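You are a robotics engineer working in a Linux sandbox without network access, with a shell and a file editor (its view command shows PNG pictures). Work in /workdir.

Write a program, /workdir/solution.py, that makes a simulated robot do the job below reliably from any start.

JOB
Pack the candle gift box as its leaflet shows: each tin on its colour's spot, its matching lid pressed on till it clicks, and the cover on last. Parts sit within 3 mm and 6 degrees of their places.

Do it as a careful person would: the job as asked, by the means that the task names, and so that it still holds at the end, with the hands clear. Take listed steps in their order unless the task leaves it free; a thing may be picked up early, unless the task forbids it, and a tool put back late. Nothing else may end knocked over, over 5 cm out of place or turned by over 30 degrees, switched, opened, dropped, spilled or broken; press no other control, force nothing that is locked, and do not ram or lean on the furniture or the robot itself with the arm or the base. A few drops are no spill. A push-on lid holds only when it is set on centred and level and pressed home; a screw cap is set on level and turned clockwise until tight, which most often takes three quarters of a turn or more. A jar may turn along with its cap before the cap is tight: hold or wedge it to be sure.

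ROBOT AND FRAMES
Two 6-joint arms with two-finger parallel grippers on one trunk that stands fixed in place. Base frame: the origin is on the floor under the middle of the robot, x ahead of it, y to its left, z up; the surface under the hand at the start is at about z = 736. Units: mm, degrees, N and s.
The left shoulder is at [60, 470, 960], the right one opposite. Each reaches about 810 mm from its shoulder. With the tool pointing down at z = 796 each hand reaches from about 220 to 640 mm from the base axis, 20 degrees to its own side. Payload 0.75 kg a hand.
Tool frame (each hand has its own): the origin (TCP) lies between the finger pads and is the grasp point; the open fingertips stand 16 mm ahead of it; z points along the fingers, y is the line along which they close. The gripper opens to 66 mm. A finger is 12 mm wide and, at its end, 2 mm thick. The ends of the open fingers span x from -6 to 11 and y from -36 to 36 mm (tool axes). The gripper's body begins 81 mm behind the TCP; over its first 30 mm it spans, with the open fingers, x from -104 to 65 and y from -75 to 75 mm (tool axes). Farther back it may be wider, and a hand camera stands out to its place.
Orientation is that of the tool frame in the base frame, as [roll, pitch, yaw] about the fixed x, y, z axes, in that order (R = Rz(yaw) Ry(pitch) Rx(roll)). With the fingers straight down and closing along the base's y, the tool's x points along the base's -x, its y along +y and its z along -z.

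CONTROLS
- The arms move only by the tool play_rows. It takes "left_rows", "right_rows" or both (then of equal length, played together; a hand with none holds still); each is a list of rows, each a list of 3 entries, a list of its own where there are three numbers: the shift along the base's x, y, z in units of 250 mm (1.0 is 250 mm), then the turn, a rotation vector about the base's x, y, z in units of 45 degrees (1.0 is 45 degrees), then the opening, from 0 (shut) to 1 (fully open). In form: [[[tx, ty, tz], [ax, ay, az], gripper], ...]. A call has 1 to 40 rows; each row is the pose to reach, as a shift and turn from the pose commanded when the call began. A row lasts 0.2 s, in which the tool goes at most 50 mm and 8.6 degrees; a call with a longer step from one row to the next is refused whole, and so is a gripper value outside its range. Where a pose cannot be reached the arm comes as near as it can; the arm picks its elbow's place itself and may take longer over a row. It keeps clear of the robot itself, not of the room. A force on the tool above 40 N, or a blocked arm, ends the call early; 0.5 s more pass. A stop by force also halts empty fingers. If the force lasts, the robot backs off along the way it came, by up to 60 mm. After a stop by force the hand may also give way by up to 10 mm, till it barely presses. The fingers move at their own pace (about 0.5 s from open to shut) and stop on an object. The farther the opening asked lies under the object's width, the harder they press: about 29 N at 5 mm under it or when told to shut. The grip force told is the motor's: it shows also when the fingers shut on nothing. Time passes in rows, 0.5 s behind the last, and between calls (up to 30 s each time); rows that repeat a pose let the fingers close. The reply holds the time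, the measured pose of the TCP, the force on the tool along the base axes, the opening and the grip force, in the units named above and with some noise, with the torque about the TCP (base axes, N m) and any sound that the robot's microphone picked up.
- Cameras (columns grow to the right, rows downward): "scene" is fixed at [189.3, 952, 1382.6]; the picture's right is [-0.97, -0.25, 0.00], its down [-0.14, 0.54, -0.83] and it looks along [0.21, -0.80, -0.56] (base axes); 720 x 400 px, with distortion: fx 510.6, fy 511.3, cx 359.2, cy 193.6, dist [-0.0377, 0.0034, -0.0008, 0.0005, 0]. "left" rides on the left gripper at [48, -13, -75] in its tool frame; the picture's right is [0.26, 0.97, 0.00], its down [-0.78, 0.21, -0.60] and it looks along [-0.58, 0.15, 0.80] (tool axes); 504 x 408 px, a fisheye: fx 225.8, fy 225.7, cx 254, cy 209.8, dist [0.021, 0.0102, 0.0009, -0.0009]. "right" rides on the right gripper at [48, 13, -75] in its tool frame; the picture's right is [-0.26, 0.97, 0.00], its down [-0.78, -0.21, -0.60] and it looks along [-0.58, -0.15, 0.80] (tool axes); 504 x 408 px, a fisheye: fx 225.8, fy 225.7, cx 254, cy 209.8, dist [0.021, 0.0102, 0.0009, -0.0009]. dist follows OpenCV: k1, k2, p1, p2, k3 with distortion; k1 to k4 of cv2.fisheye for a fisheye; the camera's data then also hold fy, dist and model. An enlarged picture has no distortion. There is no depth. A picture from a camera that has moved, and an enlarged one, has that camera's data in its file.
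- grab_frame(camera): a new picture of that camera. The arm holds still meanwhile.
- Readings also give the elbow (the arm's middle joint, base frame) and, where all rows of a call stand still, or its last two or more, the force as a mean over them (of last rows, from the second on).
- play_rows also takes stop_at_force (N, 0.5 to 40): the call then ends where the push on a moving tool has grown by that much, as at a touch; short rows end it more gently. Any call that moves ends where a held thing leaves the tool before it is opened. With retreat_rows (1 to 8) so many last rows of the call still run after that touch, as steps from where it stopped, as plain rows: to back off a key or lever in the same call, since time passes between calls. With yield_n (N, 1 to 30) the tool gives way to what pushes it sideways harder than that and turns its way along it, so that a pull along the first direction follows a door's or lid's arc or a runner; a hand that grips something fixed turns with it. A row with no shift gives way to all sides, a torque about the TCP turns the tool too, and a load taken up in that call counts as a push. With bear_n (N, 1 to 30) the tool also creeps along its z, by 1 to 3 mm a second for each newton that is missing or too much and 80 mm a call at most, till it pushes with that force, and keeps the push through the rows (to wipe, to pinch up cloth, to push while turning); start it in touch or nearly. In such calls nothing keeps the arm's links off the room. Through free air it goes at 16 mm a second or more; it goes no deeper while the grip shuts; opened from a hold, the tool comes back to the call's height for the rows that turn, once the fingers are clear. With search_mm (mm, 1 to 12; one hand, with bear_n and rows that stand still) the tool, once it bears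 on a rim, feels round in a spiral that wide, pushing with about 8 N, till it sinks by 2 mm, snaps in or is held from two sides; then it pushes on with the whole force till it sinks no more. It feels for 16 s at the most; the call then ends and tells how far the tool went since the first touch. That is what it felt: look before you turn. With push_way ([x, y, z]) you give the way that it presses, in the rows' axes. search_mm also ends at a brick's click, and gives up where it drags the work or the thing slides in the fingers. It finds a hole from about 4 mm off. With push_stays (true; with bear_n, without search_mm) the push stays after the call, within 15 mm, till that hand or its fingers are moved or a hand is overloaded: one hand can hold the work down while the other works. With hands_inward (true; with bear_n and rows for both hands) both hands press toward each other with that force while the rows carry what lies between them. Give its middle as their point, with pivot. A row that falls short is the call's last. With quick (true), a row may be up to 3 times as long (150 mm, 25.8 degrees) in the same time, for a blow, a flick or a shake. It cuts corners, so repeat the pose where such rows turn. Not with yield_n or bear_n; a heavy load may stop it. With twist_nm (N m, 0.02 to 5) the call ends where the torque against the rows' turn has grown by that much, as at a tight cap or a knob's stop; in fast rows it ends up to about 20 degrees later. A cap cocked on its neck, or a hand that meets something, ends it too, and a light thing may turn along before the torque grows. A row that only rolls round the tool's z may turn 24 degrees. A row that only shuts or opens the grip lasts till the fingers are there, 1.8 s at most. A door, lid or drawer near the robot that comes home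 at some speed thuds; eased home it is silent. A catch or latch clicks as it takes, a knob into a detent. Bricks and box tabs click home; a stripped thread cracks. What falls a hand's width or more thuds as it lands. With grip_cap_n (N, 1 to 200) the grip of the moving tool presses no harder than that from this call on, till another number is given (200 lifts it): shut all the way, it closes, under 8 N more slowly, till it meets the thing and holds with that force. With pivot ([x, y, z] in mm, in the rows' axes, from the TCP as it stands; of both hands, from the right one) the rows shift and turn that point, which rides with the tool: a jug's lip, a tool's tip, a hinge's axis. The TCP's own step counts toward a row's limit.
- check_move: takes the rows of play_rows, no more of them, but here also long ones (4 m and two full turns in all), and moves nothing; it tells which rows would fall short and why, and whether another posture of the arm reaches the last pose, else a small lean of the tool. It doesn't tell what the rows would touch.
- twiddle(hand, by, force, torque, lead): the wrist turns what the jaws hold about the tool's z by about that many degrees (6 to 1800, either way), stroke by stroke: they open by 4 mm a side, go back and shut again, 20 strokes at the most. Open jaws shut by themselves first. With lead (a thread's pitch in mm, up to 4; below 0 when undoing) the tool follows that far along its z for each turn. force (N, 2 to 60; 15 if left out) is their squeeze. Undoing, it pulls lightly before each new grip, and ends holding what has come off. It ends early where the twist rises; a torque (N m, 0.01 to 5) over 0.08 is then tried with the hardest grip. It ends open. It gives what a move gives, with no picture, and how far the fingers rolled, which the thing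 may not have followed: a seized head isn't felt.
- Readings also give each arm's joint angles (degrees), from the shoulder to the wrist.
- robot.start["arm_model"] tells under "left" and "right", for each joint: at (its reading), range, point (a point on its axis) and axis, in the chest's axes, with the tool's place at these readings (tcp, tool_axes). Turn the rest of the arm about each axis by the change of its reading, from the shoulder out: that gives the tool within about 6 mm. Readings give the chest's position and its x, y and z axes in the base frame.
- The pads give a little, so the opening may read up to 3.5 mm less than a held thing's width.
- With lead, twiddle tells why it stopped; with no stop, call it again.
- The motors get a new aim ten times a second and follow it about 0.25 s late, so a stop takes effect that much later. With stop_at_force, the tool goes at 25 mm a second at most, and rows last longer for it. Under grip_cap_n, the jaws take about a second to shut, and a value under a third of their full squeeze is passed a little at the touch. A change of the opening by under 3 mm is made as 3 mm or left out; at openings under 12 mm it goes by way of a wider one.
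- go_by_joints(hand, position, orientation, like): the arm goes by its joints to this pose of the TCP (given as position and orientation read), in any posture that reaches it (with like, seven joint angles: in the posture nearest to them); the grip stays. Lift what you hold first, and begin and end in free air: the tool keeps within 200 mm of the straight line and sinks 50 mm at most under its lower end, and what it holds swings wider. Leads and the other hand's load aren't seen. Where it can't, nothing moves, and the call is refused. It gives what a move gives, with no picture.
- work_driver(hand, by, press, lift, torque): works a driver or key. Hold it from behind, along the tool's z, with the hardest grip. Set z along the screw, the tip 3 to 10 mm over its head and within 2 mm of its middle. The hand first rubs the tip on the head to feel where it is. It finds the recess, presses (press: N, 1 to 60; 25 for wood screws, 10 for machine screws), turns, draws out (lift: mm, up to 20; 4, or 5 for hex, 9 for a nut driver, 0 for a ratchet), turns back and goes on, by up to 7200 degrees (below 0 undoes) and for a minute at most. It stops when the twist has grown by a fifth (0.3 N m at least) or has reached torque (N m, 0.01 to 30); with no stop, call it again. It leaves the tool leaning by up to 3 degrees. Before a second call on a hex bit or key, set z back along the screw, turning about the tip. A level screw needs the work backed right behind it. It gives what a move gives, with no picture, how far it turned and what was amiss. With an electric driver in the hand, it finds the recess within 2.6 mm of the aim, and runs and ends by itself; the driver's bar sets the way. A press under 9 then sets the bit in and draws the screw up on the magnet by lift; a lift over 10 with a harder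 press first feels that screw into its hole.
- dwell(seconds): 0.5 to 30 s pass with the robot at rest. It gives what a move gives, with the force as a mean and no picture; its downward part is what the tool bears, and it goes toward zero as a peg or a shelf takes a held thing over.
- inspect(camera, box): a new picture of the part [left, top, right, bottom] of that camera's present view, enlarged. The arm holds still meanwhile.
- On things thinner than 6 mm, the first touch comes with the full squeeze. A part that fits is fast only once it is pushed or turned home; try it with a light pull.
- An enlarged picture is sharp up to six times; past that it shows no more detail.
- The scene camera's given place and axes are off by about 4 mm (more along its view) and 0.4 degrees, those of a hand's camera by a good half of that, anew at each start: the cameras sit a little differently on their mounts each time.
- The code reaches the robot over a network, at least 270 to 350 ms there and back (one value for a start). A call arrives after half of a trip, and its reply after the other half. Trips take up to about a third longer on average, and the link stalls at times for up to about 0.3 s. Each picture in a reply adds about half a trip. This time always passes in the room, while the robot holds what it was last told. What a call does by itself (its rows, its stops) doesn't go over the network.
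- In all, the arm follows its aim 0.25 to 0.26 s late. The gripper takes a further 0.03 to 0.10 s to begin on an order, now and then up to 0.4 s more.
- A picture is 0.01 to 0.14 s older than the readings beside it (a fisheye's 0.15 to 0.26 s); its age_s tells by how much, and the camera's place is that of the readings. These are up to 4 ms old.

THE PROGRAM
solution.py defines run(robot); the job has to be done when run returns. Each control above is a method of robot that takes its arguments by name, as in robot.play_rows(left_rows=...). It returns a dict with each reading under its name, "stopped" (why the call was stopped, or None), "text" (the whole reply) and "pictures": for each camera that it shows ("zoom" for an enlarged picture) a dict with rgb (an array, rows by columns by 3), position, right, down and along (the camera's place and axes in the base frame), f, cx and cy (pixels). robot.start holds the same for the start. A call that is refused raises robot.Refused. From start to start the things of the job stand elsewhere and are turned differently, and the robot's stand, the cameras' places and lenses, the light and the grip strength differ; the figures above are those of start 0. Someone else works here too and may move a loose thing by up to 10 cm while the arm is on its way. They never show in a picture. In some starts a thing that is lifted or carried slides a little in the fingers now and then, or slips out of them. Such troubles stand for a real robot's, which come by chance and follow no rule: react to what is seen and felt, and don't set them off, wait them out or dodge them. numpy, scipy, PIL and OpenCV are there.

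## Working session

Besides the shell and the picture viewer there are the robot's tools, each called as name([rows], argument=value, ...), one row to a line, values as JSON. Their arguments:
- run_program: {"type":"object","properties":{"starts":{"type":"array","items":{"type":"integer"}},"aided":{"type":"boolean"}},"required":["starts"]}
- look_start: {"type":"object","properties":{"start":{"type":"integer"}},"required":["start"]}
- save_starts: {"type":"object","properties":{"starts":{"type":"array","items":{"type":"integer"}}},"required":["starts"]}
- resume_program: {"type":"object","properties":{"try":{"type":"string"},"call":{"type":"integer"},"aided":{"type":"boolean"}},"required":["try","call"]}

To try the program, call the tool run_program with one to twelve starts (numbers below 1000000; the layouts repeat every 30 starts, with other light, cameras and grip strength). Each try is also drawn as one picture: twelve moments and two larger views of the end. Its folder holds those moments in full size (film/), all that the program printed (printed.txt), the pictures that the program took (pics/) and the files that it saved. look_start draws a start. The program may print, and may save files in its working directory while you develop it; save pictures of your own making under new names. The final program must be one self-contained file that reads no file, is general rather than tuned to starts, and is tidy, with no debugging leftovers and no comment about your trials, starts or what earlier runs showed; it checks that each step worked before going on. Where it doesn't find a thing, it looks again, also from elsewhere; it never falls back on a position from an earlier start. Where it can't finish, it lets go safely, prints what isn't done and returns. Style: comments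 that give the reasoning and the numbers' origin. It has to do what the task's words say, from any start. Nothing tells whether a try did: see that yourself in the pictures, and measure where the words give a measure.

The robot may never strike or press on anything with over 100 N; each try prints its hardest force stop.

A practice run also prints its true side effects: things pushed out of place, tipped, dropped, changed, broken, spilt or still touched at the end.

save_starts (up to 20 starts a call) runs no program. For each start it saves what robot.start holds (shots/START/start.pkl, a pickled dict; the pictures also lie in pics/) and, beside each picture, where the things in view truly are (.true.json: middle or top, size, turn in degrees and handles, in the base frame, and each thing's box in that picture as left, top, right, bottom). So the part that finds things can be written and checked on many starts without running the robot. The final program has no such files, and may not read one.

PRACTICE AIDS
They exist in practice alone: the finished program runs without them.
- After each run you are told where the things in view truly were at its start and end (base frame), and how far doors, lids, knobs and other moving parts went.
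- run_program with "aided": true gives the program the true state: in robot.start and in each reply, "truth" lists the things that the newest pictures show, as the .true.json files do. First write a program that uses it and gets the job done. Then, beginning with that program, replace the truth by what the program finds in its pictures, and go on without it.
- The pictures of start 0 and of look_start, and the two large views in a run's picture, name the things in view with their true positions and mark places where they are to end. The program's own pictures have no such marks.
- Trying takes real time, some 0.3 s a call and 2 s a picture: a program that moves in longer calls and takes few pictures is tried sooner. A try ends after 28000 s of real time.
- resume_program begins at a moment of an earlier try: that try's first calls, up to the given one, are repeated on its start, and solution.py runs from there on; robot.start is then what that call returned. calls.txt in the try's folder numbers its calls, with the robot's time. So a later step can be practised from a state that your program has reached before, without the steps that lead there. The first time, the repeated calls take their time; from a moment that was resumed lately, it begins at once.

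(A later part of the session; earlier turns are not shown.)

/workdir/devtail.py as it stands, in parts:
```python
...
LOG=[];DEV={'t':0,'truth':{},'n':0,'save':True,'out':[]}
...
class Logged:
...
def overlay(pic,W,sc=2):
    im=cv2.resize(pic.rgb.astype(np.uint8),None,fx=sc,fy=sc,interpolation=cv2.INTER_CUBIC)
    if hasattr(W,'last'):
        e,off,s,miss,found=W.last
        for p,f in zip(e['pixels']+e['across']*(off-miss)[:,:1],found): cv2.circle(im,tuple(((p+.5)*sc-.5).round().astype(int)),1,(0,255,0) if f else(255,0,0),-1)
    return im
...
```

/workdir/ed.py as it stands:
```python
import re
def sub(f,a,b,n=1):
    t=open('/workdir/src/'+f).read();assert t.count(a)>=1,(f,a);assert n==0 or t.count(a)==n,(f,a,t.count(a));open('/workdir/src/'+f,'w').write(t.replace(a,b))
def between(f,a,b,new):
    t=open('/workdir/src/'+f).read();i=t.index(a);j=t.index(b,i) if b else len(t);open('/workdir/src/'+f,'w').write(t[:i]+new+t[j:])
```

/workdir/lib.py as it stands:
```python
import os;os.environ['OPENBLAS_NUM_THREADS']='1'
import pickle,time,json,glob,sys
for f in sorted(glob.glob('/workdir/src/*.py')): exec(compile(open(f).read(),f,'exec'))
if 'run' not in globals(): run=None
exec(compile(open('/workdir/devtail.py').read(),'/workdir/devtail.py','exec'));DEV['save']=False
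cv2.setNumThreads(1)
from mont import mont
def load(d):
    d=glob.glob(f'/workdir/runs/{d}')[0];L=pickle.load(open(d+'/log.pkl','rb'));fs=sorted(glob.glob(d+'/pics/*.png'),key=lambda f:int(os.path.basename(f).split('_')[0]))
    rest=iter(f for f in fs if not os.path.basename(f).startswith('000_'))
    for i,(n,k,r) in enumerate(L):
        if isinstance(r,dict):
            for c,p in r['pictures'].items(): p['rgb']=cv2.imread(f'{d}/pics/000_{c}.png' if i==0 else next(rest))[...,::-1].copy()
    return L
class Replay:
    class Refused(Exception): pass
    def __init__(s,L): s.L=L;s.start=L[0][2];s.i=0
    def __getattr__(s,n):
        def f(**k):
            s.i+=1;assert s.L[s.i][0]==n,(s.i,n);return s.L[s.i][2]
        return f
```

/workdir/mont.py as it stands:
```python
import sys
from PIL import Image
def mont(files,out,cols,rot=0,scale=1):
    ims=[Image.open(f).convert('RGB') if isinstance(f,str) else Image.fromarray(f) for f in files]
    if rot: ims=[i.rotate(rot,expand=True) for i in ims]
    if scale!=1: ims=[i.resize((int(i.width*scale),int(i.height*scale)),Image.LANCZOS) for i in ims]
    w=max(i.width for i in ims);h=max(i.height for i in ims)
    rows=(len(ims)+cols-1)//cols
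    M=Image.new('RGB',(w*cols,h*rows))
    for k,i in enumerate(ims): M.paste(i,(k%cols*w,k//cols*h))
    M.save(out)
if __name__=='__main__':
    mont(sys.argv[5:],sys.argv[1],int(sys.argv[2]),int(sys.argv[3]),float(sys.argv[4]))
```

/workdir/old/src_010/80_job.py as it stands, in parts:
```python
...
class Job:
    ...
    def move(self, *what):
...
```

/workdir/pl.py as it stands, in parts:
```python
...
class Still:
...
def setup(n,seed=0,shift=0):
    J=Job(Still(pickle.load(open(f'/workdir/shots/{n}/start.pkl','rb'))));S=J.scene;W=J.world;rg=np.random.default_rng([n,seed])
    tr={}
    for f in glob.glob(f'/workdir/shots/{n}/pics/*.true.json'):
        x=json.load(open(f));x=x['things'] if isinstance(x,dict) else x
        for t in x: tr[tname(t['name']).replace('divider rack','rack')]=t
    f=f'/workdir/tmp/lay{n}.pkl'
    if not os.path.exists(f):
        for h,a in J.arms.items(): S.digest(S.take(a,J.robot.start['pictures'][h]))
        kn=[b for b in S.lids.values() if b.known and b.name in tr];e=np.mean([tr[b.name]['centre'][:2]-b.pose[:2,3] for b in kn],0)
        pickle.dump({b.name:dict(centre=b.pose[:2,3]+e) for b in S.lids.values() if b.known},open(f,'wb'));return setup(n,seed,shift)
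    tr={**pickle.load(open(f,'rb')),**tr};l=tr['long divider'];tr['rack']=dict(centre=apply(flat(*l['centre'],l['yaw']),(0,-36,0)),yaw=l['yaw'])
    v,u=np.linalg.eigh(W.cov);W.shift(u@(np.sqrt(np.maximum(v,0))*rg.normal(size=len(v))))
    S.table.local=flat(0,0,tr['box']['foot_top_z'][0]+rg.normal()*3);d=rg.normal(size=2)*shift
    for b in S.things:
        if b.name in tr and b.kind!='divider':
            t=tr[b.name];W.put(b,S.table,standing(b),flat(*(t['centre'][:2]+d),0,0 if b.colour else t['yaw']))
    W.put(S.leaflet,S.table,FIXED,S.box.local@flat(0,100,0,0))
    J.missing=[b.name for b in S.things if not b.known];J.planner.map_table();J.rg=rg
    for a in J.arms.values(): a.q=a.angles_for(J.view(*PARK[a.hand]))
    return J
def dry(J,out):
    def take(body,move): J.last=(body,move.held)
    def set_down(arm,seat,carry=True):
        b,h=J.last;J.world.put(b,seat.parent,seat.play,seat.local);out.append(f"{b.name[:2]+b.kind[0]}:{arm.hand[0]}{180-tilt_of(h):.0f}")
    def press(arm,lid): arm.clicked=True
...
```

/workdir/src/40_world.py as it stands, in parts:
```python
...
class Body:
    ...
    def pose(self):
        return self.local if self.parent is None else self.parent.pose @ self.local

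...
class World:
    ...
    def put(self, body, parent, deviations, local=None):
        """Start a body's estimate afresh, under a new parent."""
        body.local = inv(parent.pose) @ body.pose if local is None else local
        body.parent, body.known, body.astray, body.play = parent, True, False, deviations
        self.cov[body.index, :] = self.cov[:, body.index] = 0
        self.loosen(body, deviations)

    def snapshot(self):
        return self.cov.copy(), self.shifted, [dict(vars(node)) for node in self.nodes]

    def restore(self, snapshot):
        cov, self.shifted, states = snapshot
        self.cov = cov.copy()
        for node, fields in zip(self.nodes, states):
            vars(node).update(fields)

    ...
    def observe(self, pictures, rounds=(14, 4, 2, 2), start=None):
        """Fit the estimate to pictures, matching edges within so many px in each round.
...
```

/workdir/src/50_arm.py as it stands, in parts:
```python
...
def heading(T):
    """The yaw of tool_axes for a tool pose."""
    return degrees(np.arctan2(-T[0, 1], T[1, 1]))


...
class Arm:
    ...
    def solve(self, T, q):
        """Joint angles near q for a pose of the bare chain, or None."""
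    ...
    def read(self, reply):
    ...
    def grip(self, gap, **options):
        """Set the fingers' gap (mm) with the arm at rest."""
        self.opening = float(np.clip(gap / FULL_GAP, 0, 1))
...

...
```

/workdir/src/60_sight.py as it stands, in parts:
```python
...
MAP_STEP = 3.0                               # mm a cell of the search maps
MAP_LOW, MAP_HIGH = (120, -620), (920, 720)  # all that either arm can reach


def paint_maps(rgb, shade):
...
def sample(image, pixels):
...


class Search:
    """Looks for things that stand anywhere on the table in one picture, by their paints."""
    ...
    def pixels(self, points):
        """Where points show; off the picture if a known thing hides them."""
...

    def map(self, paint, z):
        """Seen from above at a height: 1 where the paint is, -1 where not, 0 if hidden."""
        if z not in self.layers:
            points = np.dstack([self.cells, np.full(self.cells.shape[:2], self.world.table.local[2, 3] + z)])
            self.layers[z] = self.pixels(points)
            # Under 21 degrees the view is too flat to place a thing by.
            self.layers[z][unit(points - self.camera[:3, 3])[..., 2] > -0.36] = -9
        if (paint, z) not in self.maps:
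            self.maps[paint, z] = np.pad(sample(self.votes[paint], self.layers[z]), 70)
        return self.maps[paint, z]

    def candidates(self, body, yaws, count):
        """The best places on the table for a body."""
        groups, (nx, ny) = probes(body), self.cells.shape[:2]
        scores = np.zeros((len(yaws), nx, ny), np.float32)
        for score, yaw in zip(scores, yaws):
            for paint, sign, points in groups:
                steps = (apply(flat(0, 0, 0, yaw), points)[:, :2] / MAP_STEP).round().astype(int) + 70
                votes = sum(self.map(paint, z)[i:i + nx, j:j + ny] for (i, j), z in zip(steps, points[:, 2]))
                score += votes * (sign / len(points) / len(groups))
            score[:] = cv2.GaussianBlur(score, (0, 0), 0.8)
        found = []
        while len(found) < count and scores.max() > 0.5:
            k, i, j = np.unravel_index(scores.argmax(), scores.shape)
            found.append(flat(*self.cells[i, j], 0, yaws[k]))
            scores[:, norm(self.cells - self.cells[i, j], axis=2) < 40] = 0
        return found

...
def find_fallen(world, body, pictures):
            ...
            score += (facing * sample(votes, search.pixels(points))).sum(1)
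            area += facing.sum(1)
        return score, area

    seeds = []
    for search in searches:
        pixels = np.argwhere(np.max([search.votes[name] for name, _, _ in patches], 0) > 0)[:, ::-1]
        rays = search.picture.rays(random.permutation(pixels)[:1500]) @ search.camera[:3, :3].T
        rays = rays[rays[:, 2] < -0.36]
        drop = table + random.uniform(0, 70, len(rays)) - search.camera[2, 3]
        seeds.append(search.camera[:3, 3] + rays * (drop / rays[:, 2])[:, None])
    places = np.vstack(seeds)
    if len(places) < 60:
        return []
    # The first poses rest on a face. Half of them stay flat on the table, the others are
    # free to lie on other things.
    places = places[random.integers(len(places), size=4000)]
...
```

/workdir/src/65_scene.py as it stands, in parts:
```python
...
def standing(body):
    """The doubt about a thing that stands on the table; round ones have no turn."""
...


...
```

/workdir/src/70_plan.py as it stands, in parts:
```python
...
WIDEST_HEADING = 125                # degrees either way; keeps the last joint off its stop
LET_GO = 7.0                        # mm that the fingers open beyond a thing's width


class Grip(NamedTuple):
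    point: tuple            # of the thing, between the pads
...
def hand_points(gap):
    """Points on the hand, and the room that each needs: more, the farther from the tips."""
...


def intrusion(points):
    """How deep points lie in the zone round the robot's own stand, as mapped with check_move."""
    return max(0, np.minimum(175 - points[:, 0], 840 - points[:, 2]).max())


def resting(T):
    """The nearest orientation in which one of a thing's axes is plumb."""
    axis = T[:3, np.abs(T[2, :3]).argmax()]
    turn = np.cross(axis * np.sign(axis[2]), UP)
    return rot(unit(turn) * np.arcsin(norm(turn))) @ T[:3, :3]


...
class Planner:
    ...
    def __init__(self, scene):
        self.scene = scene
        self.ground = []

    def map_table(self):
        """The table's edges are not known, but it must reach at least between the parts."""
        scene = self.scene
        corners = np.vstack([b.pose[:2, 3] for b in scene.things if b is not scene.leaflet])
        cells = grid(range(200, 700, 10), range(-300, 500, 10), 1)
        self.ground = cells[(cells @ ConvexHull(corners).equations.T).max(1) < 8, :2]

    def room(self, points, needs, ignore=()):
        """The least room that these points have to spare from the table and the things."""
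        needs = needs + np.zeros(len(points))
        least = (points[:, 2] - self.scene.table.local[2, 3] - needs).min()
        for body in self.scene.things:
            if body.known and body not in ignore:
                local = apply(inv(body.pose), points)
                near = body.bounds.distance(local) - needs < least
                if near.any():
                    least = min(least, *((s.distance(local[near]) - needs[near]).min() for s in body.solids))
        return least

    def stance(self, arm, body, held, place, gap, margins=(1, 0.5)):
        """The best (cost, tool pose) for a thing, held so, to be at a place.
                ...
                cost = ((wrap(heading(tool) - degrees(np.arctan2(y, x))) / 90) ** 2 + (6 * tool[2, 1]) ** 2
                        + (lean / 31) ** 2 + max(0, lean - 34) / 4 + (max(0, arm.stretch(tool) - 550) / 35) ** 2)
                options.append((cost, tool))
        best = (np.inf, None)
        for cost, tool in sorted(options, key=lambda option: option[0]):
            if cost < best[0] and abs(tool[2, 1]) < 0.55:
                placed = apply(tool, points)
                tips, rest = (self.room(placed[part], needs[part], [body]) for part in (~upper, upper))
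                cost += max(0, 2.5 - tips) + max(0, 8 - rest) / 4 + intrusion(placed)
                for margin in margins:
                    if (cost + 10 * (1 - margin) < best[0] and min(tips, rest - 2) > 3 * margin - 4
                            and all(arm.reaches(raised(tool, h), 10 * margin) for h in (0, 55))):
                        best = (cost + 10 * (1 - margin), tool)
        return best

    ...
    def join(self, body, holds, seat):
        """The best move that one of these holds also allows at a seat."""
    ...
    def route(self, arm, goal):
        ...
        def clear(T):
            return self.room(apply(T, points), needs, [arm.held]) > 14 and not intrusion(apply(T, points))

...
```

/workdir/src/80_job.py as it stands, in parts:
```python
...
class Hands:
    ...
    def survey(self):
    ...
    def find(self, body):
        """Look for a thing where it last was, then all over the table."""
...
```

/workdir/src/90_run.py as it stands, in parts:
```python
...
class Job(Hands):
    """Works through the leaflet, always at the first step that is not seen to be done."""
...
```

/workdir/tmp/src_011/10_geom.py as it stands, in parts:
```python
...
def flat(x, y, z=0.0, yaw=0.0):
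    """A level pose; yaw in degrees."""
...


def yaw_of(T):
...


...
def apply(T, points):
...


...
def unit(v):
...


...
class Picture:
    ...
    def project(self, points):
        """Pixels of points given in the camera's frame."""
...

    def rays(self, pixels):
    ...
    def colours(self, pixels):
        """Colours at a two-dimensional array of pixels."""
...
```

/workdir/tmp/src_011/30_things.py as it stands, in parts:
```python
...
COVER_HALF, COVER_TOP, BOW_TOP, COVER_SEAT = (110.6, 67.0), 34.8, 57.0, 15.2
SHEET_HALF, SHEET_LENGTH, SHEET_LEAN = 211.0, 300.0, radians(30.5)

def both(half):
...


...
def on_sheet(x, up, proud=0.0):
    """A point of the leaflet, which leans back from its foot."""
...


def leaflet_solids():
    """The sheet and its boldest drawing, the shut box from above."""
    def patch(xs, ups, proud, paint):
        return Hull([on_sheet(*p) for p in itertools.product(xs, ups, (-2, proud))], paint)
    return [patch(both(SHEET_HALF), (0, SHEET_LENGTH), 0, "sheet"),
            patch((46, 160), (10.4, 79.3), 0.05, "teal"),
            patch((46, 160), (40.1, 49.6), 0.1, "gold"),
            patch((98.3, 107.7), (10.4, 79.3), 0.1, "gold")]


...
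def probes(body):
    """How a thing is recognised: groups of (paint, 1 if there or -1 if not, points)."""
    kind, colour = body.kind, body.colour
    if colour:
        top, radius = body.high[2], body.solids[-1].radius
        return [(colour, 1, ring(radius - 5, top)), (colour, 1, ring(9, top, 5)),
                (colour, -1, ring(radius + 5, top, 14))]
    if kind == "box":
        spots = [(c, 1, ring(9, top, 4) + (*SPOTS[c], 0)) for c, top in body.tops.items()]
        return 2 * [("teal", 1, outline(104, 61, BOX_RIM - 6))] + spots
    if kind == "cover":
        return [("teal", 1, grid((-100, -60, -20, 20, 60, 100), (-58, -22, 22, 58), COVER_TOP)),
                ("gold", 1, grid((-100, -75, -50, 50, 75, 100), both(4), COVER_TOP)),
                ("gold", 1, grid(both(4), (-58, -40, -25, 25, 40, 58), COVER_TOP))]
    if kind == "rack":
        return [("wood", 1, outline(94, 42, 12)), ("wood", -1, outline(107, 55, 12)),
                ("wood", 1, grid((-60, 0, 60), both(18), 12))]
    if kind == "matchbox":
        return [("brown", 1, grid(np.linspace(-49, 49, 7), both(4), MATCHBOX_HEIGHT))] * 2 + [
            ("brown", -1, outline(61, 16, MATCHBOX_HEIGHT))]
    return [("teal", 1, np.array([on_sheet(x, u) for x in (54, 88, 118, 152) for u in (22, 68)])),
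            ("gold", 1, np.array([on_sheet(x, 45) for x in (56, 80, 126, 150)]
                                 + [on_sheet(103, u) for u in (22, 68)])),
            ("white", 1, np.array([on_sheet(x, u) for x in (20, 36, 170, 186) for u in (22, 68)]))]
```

View /workdir/tmp/v.png

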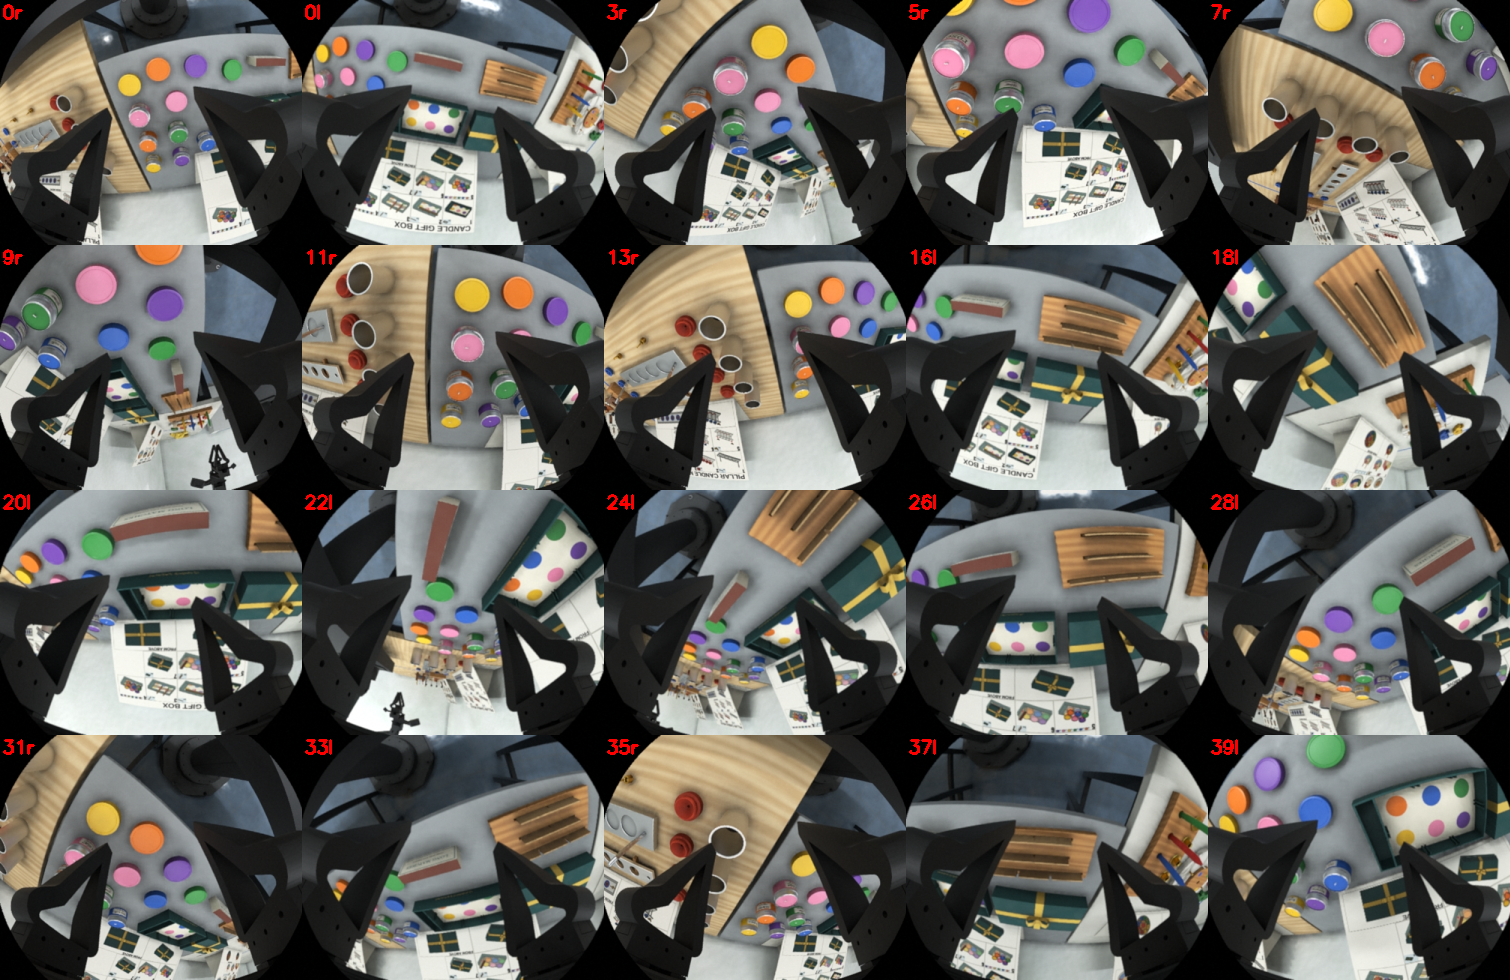

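```bash
cd /workdir && cat > tmp/lf.py <<'E'
import sys;sys.path.insert(0,'/workdir')
from lib import *
import multiprocessing as mp
def one(d):
    DEV['save']=True;LOG.clear();L=load(d);J=Job(Logged(Replay(L)));S=J.scene;keep={};c=S.calibrate;W=J.world
    def cal(): keep['a']=S.album;c()
    S.calibrate=cal;J.survey();out=[];b=S.leaflet;k=b.known;b.known=False
    for i,p in enumerate(keep['a']):
        sn=W.snapshot();W.observe([p],(2,));p.camera=p.arm.lens.pose;se=Search(W,p);loc=se.find(b,[])
        if loc is not None:
            W.put(b,S.table,standing(b),loc);r=W.observe([p]);out.append(f"{i}:{loc[:2,3].round()}{yaw_of(loc)+90:.0f}>{yaw_of(b.local)+90:.0f} {r.get(b,(0,0))[1]:.2f}")
        W.restore(sn)
    return d,k,' '.join(out)
with mp.Pool(2) as P:
    for r in P.imap(one,sys.argv[1:]): print(*r)
E
python tmp/lf.py 019_start30 019_start36 018_start34 014_start1 019_start43 019_start41 018_start45; python - <<'E'
from lib import *
L=load('019_start30')
im=L[5][2]['pictures']['right']['rgb'];h=cv2.cvtColor(np.float32(cv2.GaussianBlur(im,(0,0),.8)/255),cv2.COLOR_RGB2HSV)
for p in [(240,228),(245,252),(280,250),(285,225),(262,240),(245,240),(210,240),(305,235)]: print(p,im[p[1],p[0]],h[p[1],p[0]])
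E
```

```text
019_start30 False 3:[636. 172.]4>3 0.43
019_start36 False 0:[654. 172.]0>-1 0.73 3:[672. 181.]-8>-6 0.39
018_start34 False 2:[573. 208.]4>3 0.64 3:[582. 208.]0>1 0.44 10:[576. 196.]4>3 0.53 12:[576. 193.]4>2 0.38
014_start1 False 3:[606. 148.]0>0 0.46 10:[606. 139.]0>0 0.39 12:[606. 136.]0>-0 0.33
019_start43 True 1:[660. 118.]-8>-7 0.68 3:[660. 118.]-8>-5 0.51 5:[669. 118.]-12>-10 0.57 6:[663. 124.]-8>-8 0.52
019_start41 True 0:[669. 172.]-4>-4 0.72 13:[678. 169.]-8>-5 0.88
018_start45 True 3:[597. 220.]0>1 0.45 10:[588. 205.]8>7 0.48
(240, 228) [42 59 59] [176.47   0.29   0.23]
(245, 252) [43 61 60] [173.33   0.3    0.24]
(280, 250) [44 62 60] [173.33   0.3    0.24]
(285, 225) [42 58 56] [172.94   0.29   0.23]
(262, 240) [170 138  64] [41.94  0.6   0.67]
(245, 240) [162 132  67] [42.    0.57  0.62]
(210, 240) [240 240 232] [60.    0.03  0.94]
(305, 235) [241 242 234] [60.    0.03  0.95]
```

```bash
cd /workdir && cat > tmp/lf2.py <<'E'
import sys;sys.path.insert(0,'/workdir')
from lib import *
DEV['save']=True;L=load('019_start30');J=Job(Logged(Replay(L)));S=J.scene;keep={};c=S.calibrate;W=J.world
def cal(): keep['a']=S.album;c()
S.calibrate=cal;J.survey();b=S.leaflet;A=keep['a'];ims=[]
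W.put(b,S.table,10*standing(b),flat(636,172,0,-87));W.observe([A[3]]);print(b.local[:2,3],yaw_of(b.local))
for i in (1,2,3,8,10,13):
    p=A[i];sn=W.snapshot();r=W.observe([p],(2,));ims.append(overlay(p,W,2)[350:,200:800]);b.known=False;p.camera=p.arm.lens.pose;se=Search(W,p)
    print(i,r.get(b),[sample(se.votes[n],se.pixels(apply(b.pose,pts)[None]))[0].round(0).astype(int) for n,s,pts in probes(b)]);W.restore(sn)
mont(ims,'tmp/v.png',3,180,.8)
E
python tmp/lf2.py
```

```text
[644.88 173.22] -91.57350454036086
1 (57, 0.47368421052631576) [array([0, 0, 0, 0, 0, 0, 0, 0]), array([0, 0, 0, 0, 0, 0]), array([0, 0, 0, 0, 1, 1, 1, 1])]
2 (152, 0.23335415390775766) [array([ 1,  1, -1, -1,  1,  1, -1, -1]), array([ 1,  1,  1,  1, -1, -1]), array([1, 1, 1, 1, 1, 1, 1, 0])]
3 (191, 0.5340314136125655) [array([1, 1, 1, 1, 1, 1, 1, 1]), array([1, 1, 1, 1, 1, 1]), array([1, 1, 1, 1, 1, 1, 1, 1])]
8 (65, 0.0334258298305527) [array([0, 0, 0, 0, 0, 0, 0, 0]), array([0, 0, 0, 0, 0, 0]), array([0, 0, 0, 0, 0, 0, 0, 0])]
10 (168, 0.03271417849023943) [array([-1, -1,  1,  1, -1, -1,  1,  1]), array([-1,  1,  1,  1, -1, -1]), array([ 1,  1,  1,  1, -1, -1,  1,  1])]
13 (65, 0.16409702781972796) [array([-1, -1,  0,  1,  0,  0,  0,  0]), array([-1,  1,  0,  0,  0,  0]), array([1, 1, 1, 1, 0, 0, 0, 0])]
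```

View /workdir/tmp/v.png

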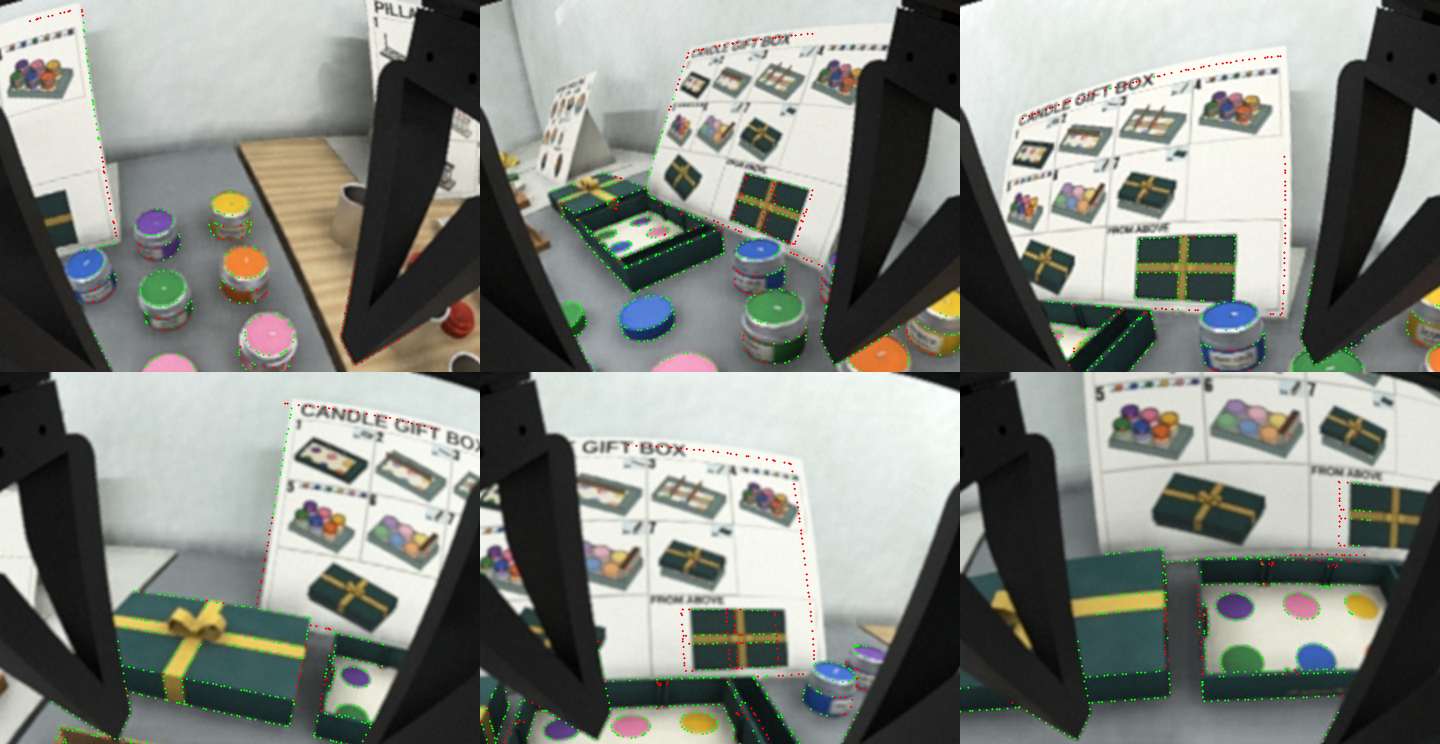

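```bash
cd /workdir && cat > tmp/lf2.py <<'E'
import sys;sys.path.insert(0,'/workdir')
from lib import *
DEV['save']=True;L=load('019_start30');J=Job(Logged(Replay(L)));S=J.scene;keep={};c=S.calibrate;W=J.world
def cal(): keep['a']=S.album;c()
S.calibrate=cal;J.survey();b=S.leaflet;A=keep['a'];ims=[];T=S.table.pose@flat(640,170,0,-91.5);cams={}
X,U=np.meshgrid(np.arange(-250,250,1.),np.arange(350,-20,-1.));P=apply(T,np.dstack(on_sheet(X,U)))
for i in (0,1,2,3,8,10):
    p=A[i];sn=W.snapshot();r=W.observe([p],(2,));C=p.arm.lens.pose;W.restore(sn);cams[i]=C[:3,3]
    ims.append(p.colours(p.project(apply(inv(C),P))).astype(np.uint8))
mont(ims,'tmp/v.png',3);pickle.dump((T,cams,S.table.pose),open('tmp/lf.pkl','wb'))
E
python tmp/lf2.py
```

```text
(no output)
```

View /workdir/tmp/v.png

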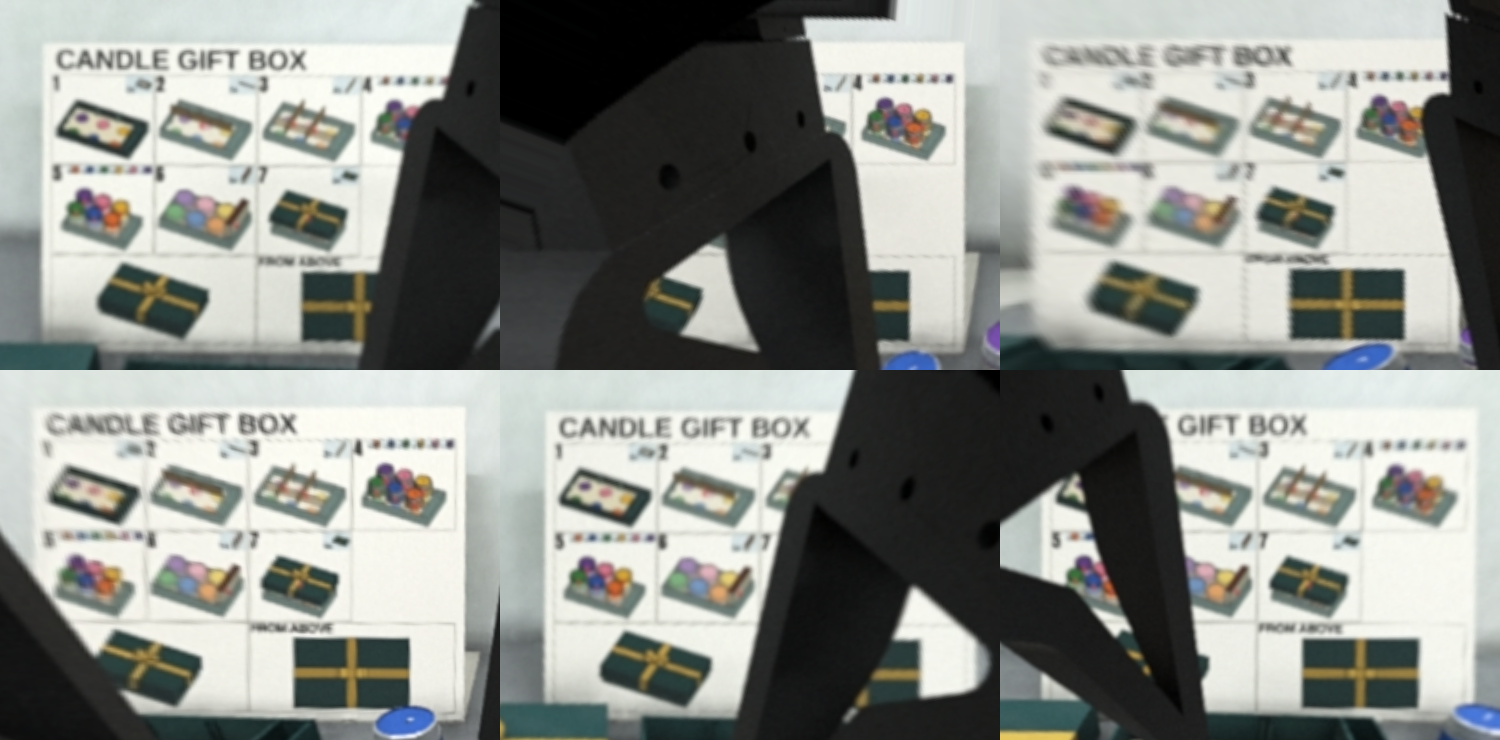

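```bash
cd /workdir && python - <<'E'
from lib import *
from scipy.optimize import least_squares
T,cams,TB=pickle.load(open('tmp/lf.pkl','rb'))
obs={'TL':{0:(42,43),2:(31,39),3:(33,37),8:(45,40)},'TR':{1:(463,42),3:(465,36),10:(477,37)},'BR':{1:(464,348),3:(465,349)},
'dTL':{0:(302,272),2:(290,269),3:(294,268),10:(302,269)},'dTR':{1:(409,271),2:(405,269),3:(410,268),8:(420,270),10:(419,269)},
'dBL':{0:(302,340),2:(290,339),3:(294,339),10:(302,339)},'dBR':{1:(409,339),2:(405,339),10:(419,339)},'c':{0:(359,306),2:(348,304),3:(351,303),10:(361,304)},
'g':{0:(152,163),2:(143,162),3:(146,159),8:(156,161)},'h':{0:(52,253),3:(43,250),8:(56,252)}}
P={}
for k,o in obs.items():
    A=0;b=0;R=[]
    for i,(x,y) in o.items():
        d=unit(apply(T,on_sheet(x-250,350-y))-cams[i]);M=np.eye(3)-np.outer(d,d);A=A+M;b=b+M@cams[i];R.append((M,cams[i]))
    X=np.linalg.solve(A,b);P[k]=apply(inv(T),X);print(k,P[k],np.array([norm(M@(X-c)) for M,c in R]))
Q=np.array(list(P.values()));c=np.linalg.lstsq(np.c_[Q[:,0],Q[:,2],1+0*Q[:,0]],Q[:,1],rcond=None)[0];print(c,degrees(np.arctan(c[:2])))
for k,p in P.items(): print(k,round(p[0],1),round(p[2]/np.cos(np.arctan(c[1])),1))
E
```

```text
TL [-204.07  146.81  266.75] [0.69 0.64 0.7  0.22]
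TR [215.91 138.76 266.76] [1.23 0.94 0.44]
BR [213.91   4.98  -1.89] [0.48 0.48]
dTL [50.07 32.14 73.31] [0.42 0.43 0.5  0.71]
dTR [162.6   30.92  73.75] [1.13 0.64 0.56 0.5  0.89]
dBL [49.98 -2.03 14.46] [1.23 0.35 0.69 0.86]
dBR [162.42  -3.18  15.57] [1.61 0.44 1.49]
c [106.4   14.54  44.32] [0.54 0.59 0.93 1.16]
g [-95.71  87.42 164.27] [0.99 1.24 0.78 0.76]
h [-193.54   40.6    88.92] [0.91 0.07 0.97]
[-0.    0.56 -6.95] [-0.16 29.17]
TL -204.1 305.5
TR 215.9 305.5
BR 213.9 -2.2
dTL 50.1 84.0
dTR 162.6 84.5
dBL 50.0 16.6
dBR 162.4 17.8
c 106.4 50.8
g -95.7 188.1
h -193.5 101.8
```

```bash
cd /workdir && python - <<'E'
from ed import *
sub('30_things.py','211.0, 300.0, radians(30.5)','210.0, 306.0, radians(29.7)')
sub('30_things.py','''            patch((46, 160), (10.4, 79.3), 0.05, "teal"),
            patch((46, 160), (40.1, 49.6), 0.1, "gold"),
            patch((98.3, 107.7), (10.4, 79.3), 0.1, "gold")]''','''            patch((45, 157.5), (17, 84.5), 0.05, "teal"),
            patch((45, 157.5), (46.1, 55.5), 0.1, "gold"),
            patch((96.6, 106), (17, 84.5), 0.1, "gold")]''')
between('30_things.py','    return [("teal", 1, np.array([on_sheet',None,'''    return [("teal", 1, np.array([on_sheet(x, u) for x in (53, 86, 116, 150) for u in (27, 74)])),
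            ("gold", 1, np.array([on_sheet(x, 51) for x in (55, 78, 124, 148)]
                                 + [on_sheet(101, u) for u in (27, 74)])),
            ("white", 1, np.array([on_sheet(x, u) for x in (19, 35, 168, 184) for u in (27, 74)]))]
''')
E
sed -i 's/return d,k,/return d,k,round(yaw_of(b.local)+90,1),/' tmp/lf.py
python tmp/lf.py 019_start30 019_start36 018_start34 014_start1 019_start43 019_start41 018_start45 015_start17 018_start49
```

```text
019_start30 False 90.0 3:[627. 166.]0>-1 0.74
019_start36 True -3.1 0:[648. 172.]0>-2 0.58 3:[651. 172.]-4>-2 0.64
018_start34 True 1.2 3:[570. 199.]0>2 0.67 10:[564. 199.]4>3 0.70 12:[558. 199.]8>6 0.42
014_start1 True -3.9 2:[615. 148.]-8>-6 0.47 3:[606. 145.]-4>-4 0.66 10:[594. 145.]0>-2 0.63 12:[597. 145.]0>-3 0.86
019_start43 True -7.5 1:[651. 115.]-8>-7 0.77 3:[651. 115.]-8>-6 0.75 5:[654. 112.]-12>-9 0.69 6:[651. 115.]-8>-7 0.79
019_start41 True -5.6 0:[657. 172.]-4>-5 0.71 13:[666. 172.]-8>-8 0.93
018_start45 False 90.0 3:[573. 208.]8>7 0.59 10:[579. 208.]4>4 0.76
015_start17 True 3.2 6:[702.   7.]4>4 0.82
018_start49 True -1.0 3:[582. 166.]0>1 0.67 10:[573. 166.]4>1 0.83 12:[582. 169.]0>0 0.87
```

```bash
cd /workdir && python - <<'E'
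from ed import *
sub('60_sight.py','def map(self, paint, z):','def map(self, paint, z, upright):')
sub('60_sight.py','''            # Under 21 degrees the view is too flat to place a thing by.
            self.layers[z][unit(points - self.camera[:3, 3])[..., 2] > -0.36] = -9''','''            if not upright:
                self.layers[z][unit(points - self.camera[:3, 3])[..., 2] > -FLATTEST] = -9''')
sub('60_sight.py','''                votes = sum(self.map(paint, z)[i:i + nx, j:j + ny] for (i, j), z in zip(steps, points[:, 2]))''','''                votes = sum(self.map(paint, z, body.kind == "leaflet")[i:i + nx, j:j + ny]
                            for (i, j), z in zip(steps, points[:, 2]))''')
sub('60_sight.py','rays = rays[rays[:, 2] < -0.36]','rays = rays[rays[:, 2] < -FLATTEST]')
sub('60_sight.py','''# all that either arm can reach
''','''# all that either arm can reach
FLATTEST = np.sin(radians(21))               # a flatter view cannot place a thing that lies flat
''')
E
python tmp/lf.py 019_start30 019_start36 018_start34 014_start1 019_start43 019_start41 018_start45 015_start17 018_start49
```

```text
019_start30 True -2.3 2:[642. 169.]-8>-6 0.41 3:[630. 166.]0>-1 0.72 10:[633. 163.]0>-2 0.79
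019_start36 True -3.1 0:[648. 172.]0>-1 0.56 2:[660. 175.]-8>-5 0.47 3:[657. 175.]-4>-3 0.60 10:[648. 172.]0>-2 0.71
018_start34 True 1.1 2:[576. 202.]0>1 0.54 3:[576. 202.]0>1 0.64 10:[561. 196.]8>7 0.38 12:[570. 196.]4>3 0.78
014_start1 True -3.9 2:[612. 145.]-8>-5 0.60 3:[612. 145.]-8>-6 0.56 10:[600. 142.]0>-3 0.77 12:[600. 142.]0>-3 0.87
019_start43 True -7.4 1:[651. 115.]-8>-7 0.74 3:[654. 115.]-8>-8 0.58 5:[657. 115.]-12>-11 0.58 6:[651. 115.]-8>-7 0.79 10:[642. 112.]-4>-5 0.82 12:[642. 112.]-4>-5 0.85
019_start41 True -5.6 0:[657. 172.]-4>-5 0.71 2:[669. 175.]-8>-5 0.62 3:[669. 175.]-8>-7 0.74 10:[669. 172.]-8>-7 0.85 13:[666. 172.]-8>-8 0.93
018_start45 True 2.3 2:[588. 214.]0>2 0.60 3:[591. 214.]0>0 0.54 10:[579. 208.]4>4 0.77 12:[570. 208.]8>6 0.45
015_start17 True 3.2 6:[702.   7.]4>4 0.82 10:[693.   4.]8>5 0.62 12:[693.   4.]8>5 0.62
018_start49 True -1.0 2:[594. 172.]-4>-3 0.37 3:[588. 169.]0>-0 0.68 10:[585. 166.]0>0 0.83 12:[576. 163.]4>1 0.85
```

```bash
cd /workdir && python pl.py '[(n,0,0) for n in (1,3,6,11,13,17)]' v; python - <<'E'
from ed import *
between('70_plan.py','def intrusion(points):','def resting(T):','')
sub('70_plan.py','+ intrusion(placed)','+ self.intrusion(placed)')
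sub('70_plan.py','''            return self.room(apply(T, points), needs, [arm.held]) > 14 and not intrusion(apply(T, points))''','''            placed = apply(T, points)
            return self.room(placed, needs, [arm.held]) > 14 and not self.intrusion(placed)''')
sub('70_plan.py','''        self.ground = []

''','''        self.ground = []
        self.lengthwise, self.ends = np.array([0.0, 1.0, 0.0]), both(np.inf)

''')
sub('70_plan.py','''< 8, :2]

''','''< 8, :2]
        oblong = (scene.box, scene.cover, scene.rack, scene.leaflet)
        self.lengthwise = unit(sum(b.pose[:3, 0] * np.sign(b.pose[1, 0]) for b in oblong))
        kit = np.vstack([apply(b.pose, b.corners) for b in scene.things]) @ self.lengthwise
        self.ends = kit.min() - ELBOW_ROOM, kit.max() + ELBOW_ROOM

    def intrusion(self, points):
        """How deep points lie round the robot's stand (mapped with check_move) or the neighbours' things."""
        x, z, along = points[:, 0], points[:, 2], points @ self.lengthwise
        stand = np.minimum(175 - x, 840 - z)
        beside = np.minimum(np.maximum(self.ends[0] - along, along - self.ends[1]),
                            self.scene.table.local[2, 3] + NEIGHBOURS_HEIGHT - z)
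        return max(0, stand.max(), beside.max())

''')
sub('70_plan.py','''beyond a thing's width
''','''beyond a thing's width
# On the next tables, things up to 82 mm tall stand from about 105 mm beside the kit.
ELBOW_ROOM, NEIGHBOURS_HEIGHT = 87.0, 95.0
''')
E
python pl.py '[(n,0,0) for n in (1,3,6,11,13,17)]' v
```

```text
(1, 0, 0) [] [] 10 22 
(3, 0, 0) ['blue lid'] [] 139 24 
(6, 0, 0) [] [] 10 22 yet:r45
(11, 0, 0) ['blue lid'] [] 131 24 yet:r45
(13, 0, 0) ['blue lid'] [] 145 25 
(17, 0, 0) [] [] 8 21 lod:l34 Bod:r27 fid:l20 fid:r34 sed:l20 yet:r45
(1, 0, 0) [] [] 10 22 
(3, 0, 0) ['blue lid'] [] 147 24 
(6, 0, 0) [] [] 11 22 yet:r45
(11, 0, 0) ['blue lid'] [] 139 24 yet:r45
Still running in the background as job /tmp/bash_jobs.1000/c07c75d2e9e8 (pid 7332).
```

```bash
cd /workdir && kill -- -$(cat /tmp/bash_jobs.1000/c07c75d2e9e8/pid); python - <<'E'
t=open('pl.py').read()
t=t.replace("    v,u=np.linalg.eigh(W.cov)","    tr.setdefault('blue lid',dict(centre=np.array(tr['pink lid']['centre'][:2])+(5,85)))\n    v,u=np.linalg.eigh(W.cov)")
t=t.replace("def take(body,move): J.last=(body,move.held)","""def take(body,move):
        J.last=(body,move.held);T=J.planner.stance(move.arm,body,move.held,body.pose,move.grip.gap)[1];i=J.planner.intrusion(apply(T,hand_points(move.grip.gap)[0]))
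        if i or move.cost>14: print('   ',body.name,'intr',round(i),'cost',round(move.cost),'head',round(heading(T)))""")
open('pl.py','w').write(t)
E
timeout 500 python pl.py '[(n,s,0) for n in (3,6,7,11,13,16,17) for s in (0,1)]' v
```

```text
(3, 0, 0) [] [] 13 23 ort:r40
(3, 1, 0) [] [] 13 23 ort:r40
(6, 0, 0) [] [] 11 22 yet:r45
(6, 1, 0) [] [] 13 23 yet:r45
(7, 0, 0) [] [] 43 23 yet:r50
(7, 1, 0) [] [] 40 23 yet:r50
(11, 0, 0) [] [] 12 23 ort:r50 yet:r45
(11, 1, 0) [] [] 13 23 ort:r50 yet:r45
(13, 0, 0) [] [] 17 25 ort:l40
(13, 1, 0) [] [] 17 25 ort:l40
(16, 0, 0) [] [] 11 22 yet:r40
(16, 1, 0) [] [] 11 22 yet:r40
(17, 0, 0) [] [] 9 21 lod:l34 Bod:r27 fid:l20 fid:r34 sed:l20 yet:r45
(17, 1, 0) [] [] 10 22 lod:l34 Bod:r27 fid:l20 fid:r34 sed:l20 yet:r45
    yellow tin intr 0 cost 21 head 30
    orange tin intr 0 cost 15 head -45
    yellow tin intr 0 cost 14 head 30
    first short divider intr 0 cost 15 head -85
```

```bash
cd /workdir && grep -n "matchbox" runs/019_start36/notes.txt | grep -v " look " | head -24 | cut -c1-190; echo;  grep -n "matchbox" runs/019_start30/notes.txt | grep -v " look " | grep -v "1 0.33 False" | head -24 | cut -c1-190; echo; grep -n "matchbox" runs/019_start41/notes.txt | grep -v " look " | head -24 | cut -c1-190
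```

```text
1:[0 0s] FOUND [('box', (373, 0.89)), ('rack', (94, 0.96)), ('matchbox', (44, 0.97))]
738:[681 1280s] PLAN matchbox 2.10 ('left', 10, 'box', array([500.76, 82.39]), 0)
744:[689 1300s] gripped matchbox 19.40 [ 2.85 0.2 0.39 -0.1 -0.46 0.27] [-0.9 1.4 4.2]
746:[693 1311s] FIND matchbox [475.46 136.89 837.4 ]
748:[695 1315s] FALLEN matchbox 1 0.33 False
751:[699 1334s] FALLEN matchbox 3 0.80 (array([472.04, 129.65, 801.18]), 89.78)
752:[699 1334s] ADOPT matchbox (113, 0.84) [484.27 146.63 57.04] 89.72
757:[703 1351s] PLAN matchbox 10.39 ('left', 90, 'table', array([401., 270.]), 90)
758:[703 1351s] MOVE matchbox
763:[709 1365s] gripped matchbox 41.30 [-0.99 -1.06 0.83 -0.17 -0.06 -0.23] [-0.9 0.1 2.1]
776:[721 1384s] placed matchbox [ 6.32 -5.74 60.35]
777:[721 1384s] PLAN matchbox 3.04 ('left', 90, 'table', array([391., 230.]), 90)
778:[721 1384s] MOVE matchbox
779:[723 1392s] REFIT 2 [('matchbox', (89, 0.21), (88, 0.42))]
785:[728 1406s] gripped matchbox 0.00 [ 2.56 -0.99 2.21 -0.25 -0.26 0.03] [-0.9 0. 0.4]
786:[728 1406s] TROUBLE the fingers did not close well on the matchbox
787:[729 1408s] FIND matchbox [378.67 277.65 796.64]
789:[731 1413s] FALLEN matchbox 1 0.33 False
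791:[735 1429s] REFIT 2 [('matchbox', (85, 0.02), (72, 0.45))]
793:[735 1429s] PLAN matchbox 4.95 ('left', 90, 'table', array([391., 240.]), 90)
794:[735 1429s] MOVE matchbox
796:[739 1441s] REFIT 2 [('matchbox', (86, 0.26), (97, 0.51))]
798:[739 1441s] TROUBLE the matchbox is not where it was
799:[739 1441s] PLAN matchbox 7.23 ('left', 90, 'table', array([391., 240.]), 90)

1:[0 0s] FOUND [('box', (325, 0.87)), ('rack', (158, 0.96)), ('matchbox', (54, 1.0))]
898:[818 1536s] PLAN matchbox 2.53 ('left', 10, 'box', array([527.14, 92.72]), 0)
903:[825 1554s] gripped matchbox 19.20 [ 2.56 -1.13 2.1 -0.41 -0. 0.18] [-0.9 1.1 3.8]
905:[829 1563s] FIND matchbox [457.01 143.43 825.04]
910:[837 1595s] FALLEN matchbox 3 0.33 False
941:[869 1733s] TROUBLE the matchbox is nowhere to be seen
942:[869 1733s] FIND matchbox [458.16 145.71 826.07]
947:[876 1765s] FALLEN matchbox 3 0.33 False
978:[908 1900s] TROUBLE the matchbox is nowhere to be seen
979:[908 1900s] FIND matchbox [458.3 145.45 826.51]
984:[915 1931s] FALLEN matchbox 3 0.91 (array([419.36, 109.39, 744.24]), 90.78)
985:[915 1931s] ADOPT matchbox (44, 0.97) [439.55 115.31 10.52] 90.85
986:[915 1931s] PLAN matchbox 11.05 ('left', 90, 'table', array([361., 240.]), 90)
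987:[915 1931s] MOVE matchbox
994:[923 1961s] gripped matchbox 41.30 [-0.51 -0.21 0.83 -0.04 0.31 0.04] [-1.3 0.7 0.7]
1006:[934 1979s] placed matchbox [ 1.88 -0.64 2.44]
1007:[934 1979s] PLAN matchbox 12.07 ('left', 30, 'table', array([340., 240.]), 0)
1008:[934 1979s] MOVE matchbox
1013:[940 1996s] gripped matchbox 19.20 [-2.13 0.77 -1.01 0.15 0.18 -0.25] [-1.2 0.2 1.9]
1027:[953 2018s] placed matchbox [ 3.1 -0. 0.11]
1028:[953 2018s] PLAN matchbox 2.51 ('left', 10, 'box', array([527.71, 91.51]), 0)
1029:[953 2018s] MOVE matchbox
1035:[960 2032s] gripped matchbox 19.20 [ 0.17 -0.55 1.87 -0.27 0.11 -0.19] [-1. 1.1 4.3]
1068:[985 2068s] placed matchbox [1.49 0. 0.11]

1:[0 0s] FOUND [('box', (343, 0.87)), ('leaflet', (198, 0.64)), ('rack', (137, 0.98)), ('matchbox', (57, 1.0))]
777:[700 1400s] PLAN matchbox 9.67 ('left', 27, 'box', array([554.13, 44.64]), 0)
784:[709 1422s] gripped matchbox 19.40 [0.14 0.38 0.46 0.15 0.04 0.17] [-0.5 1. 4.4]
786:[713 1432s] FIND matchbox [453.58 133.36 827.59]
787:[715 1436s] FOUND [('matchbox', (52, 0.94))]
789:[715 1436s] FALLEN matchbox 1 0.70 (array([428.79, 98.81, 754.15]), 0.56)
793:[721 1451s] FALLEN matchbox 3 0.90 (array([428.57, 99.14, 754.51]), 0.26)
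794:[721 1451s] ADOPT matchbox (78, 0.97) [428.49 99.28 -0.23] 0.30
795:[721 1451s] PLAN matchbox 9.63 ('left', 27, 'box', array([554.37, 44.78]), 0)
796:[721 1451s] MOVE matchbox
803:[729 1469s] gripped matchbox 19.40 [ 1.62 0.31 2.24 -0.33 -0.13 0.15] [-1. 0.2 1.4]
832:[753 1510s] placed matchbox [ 0.48 -0. 0.07]
```

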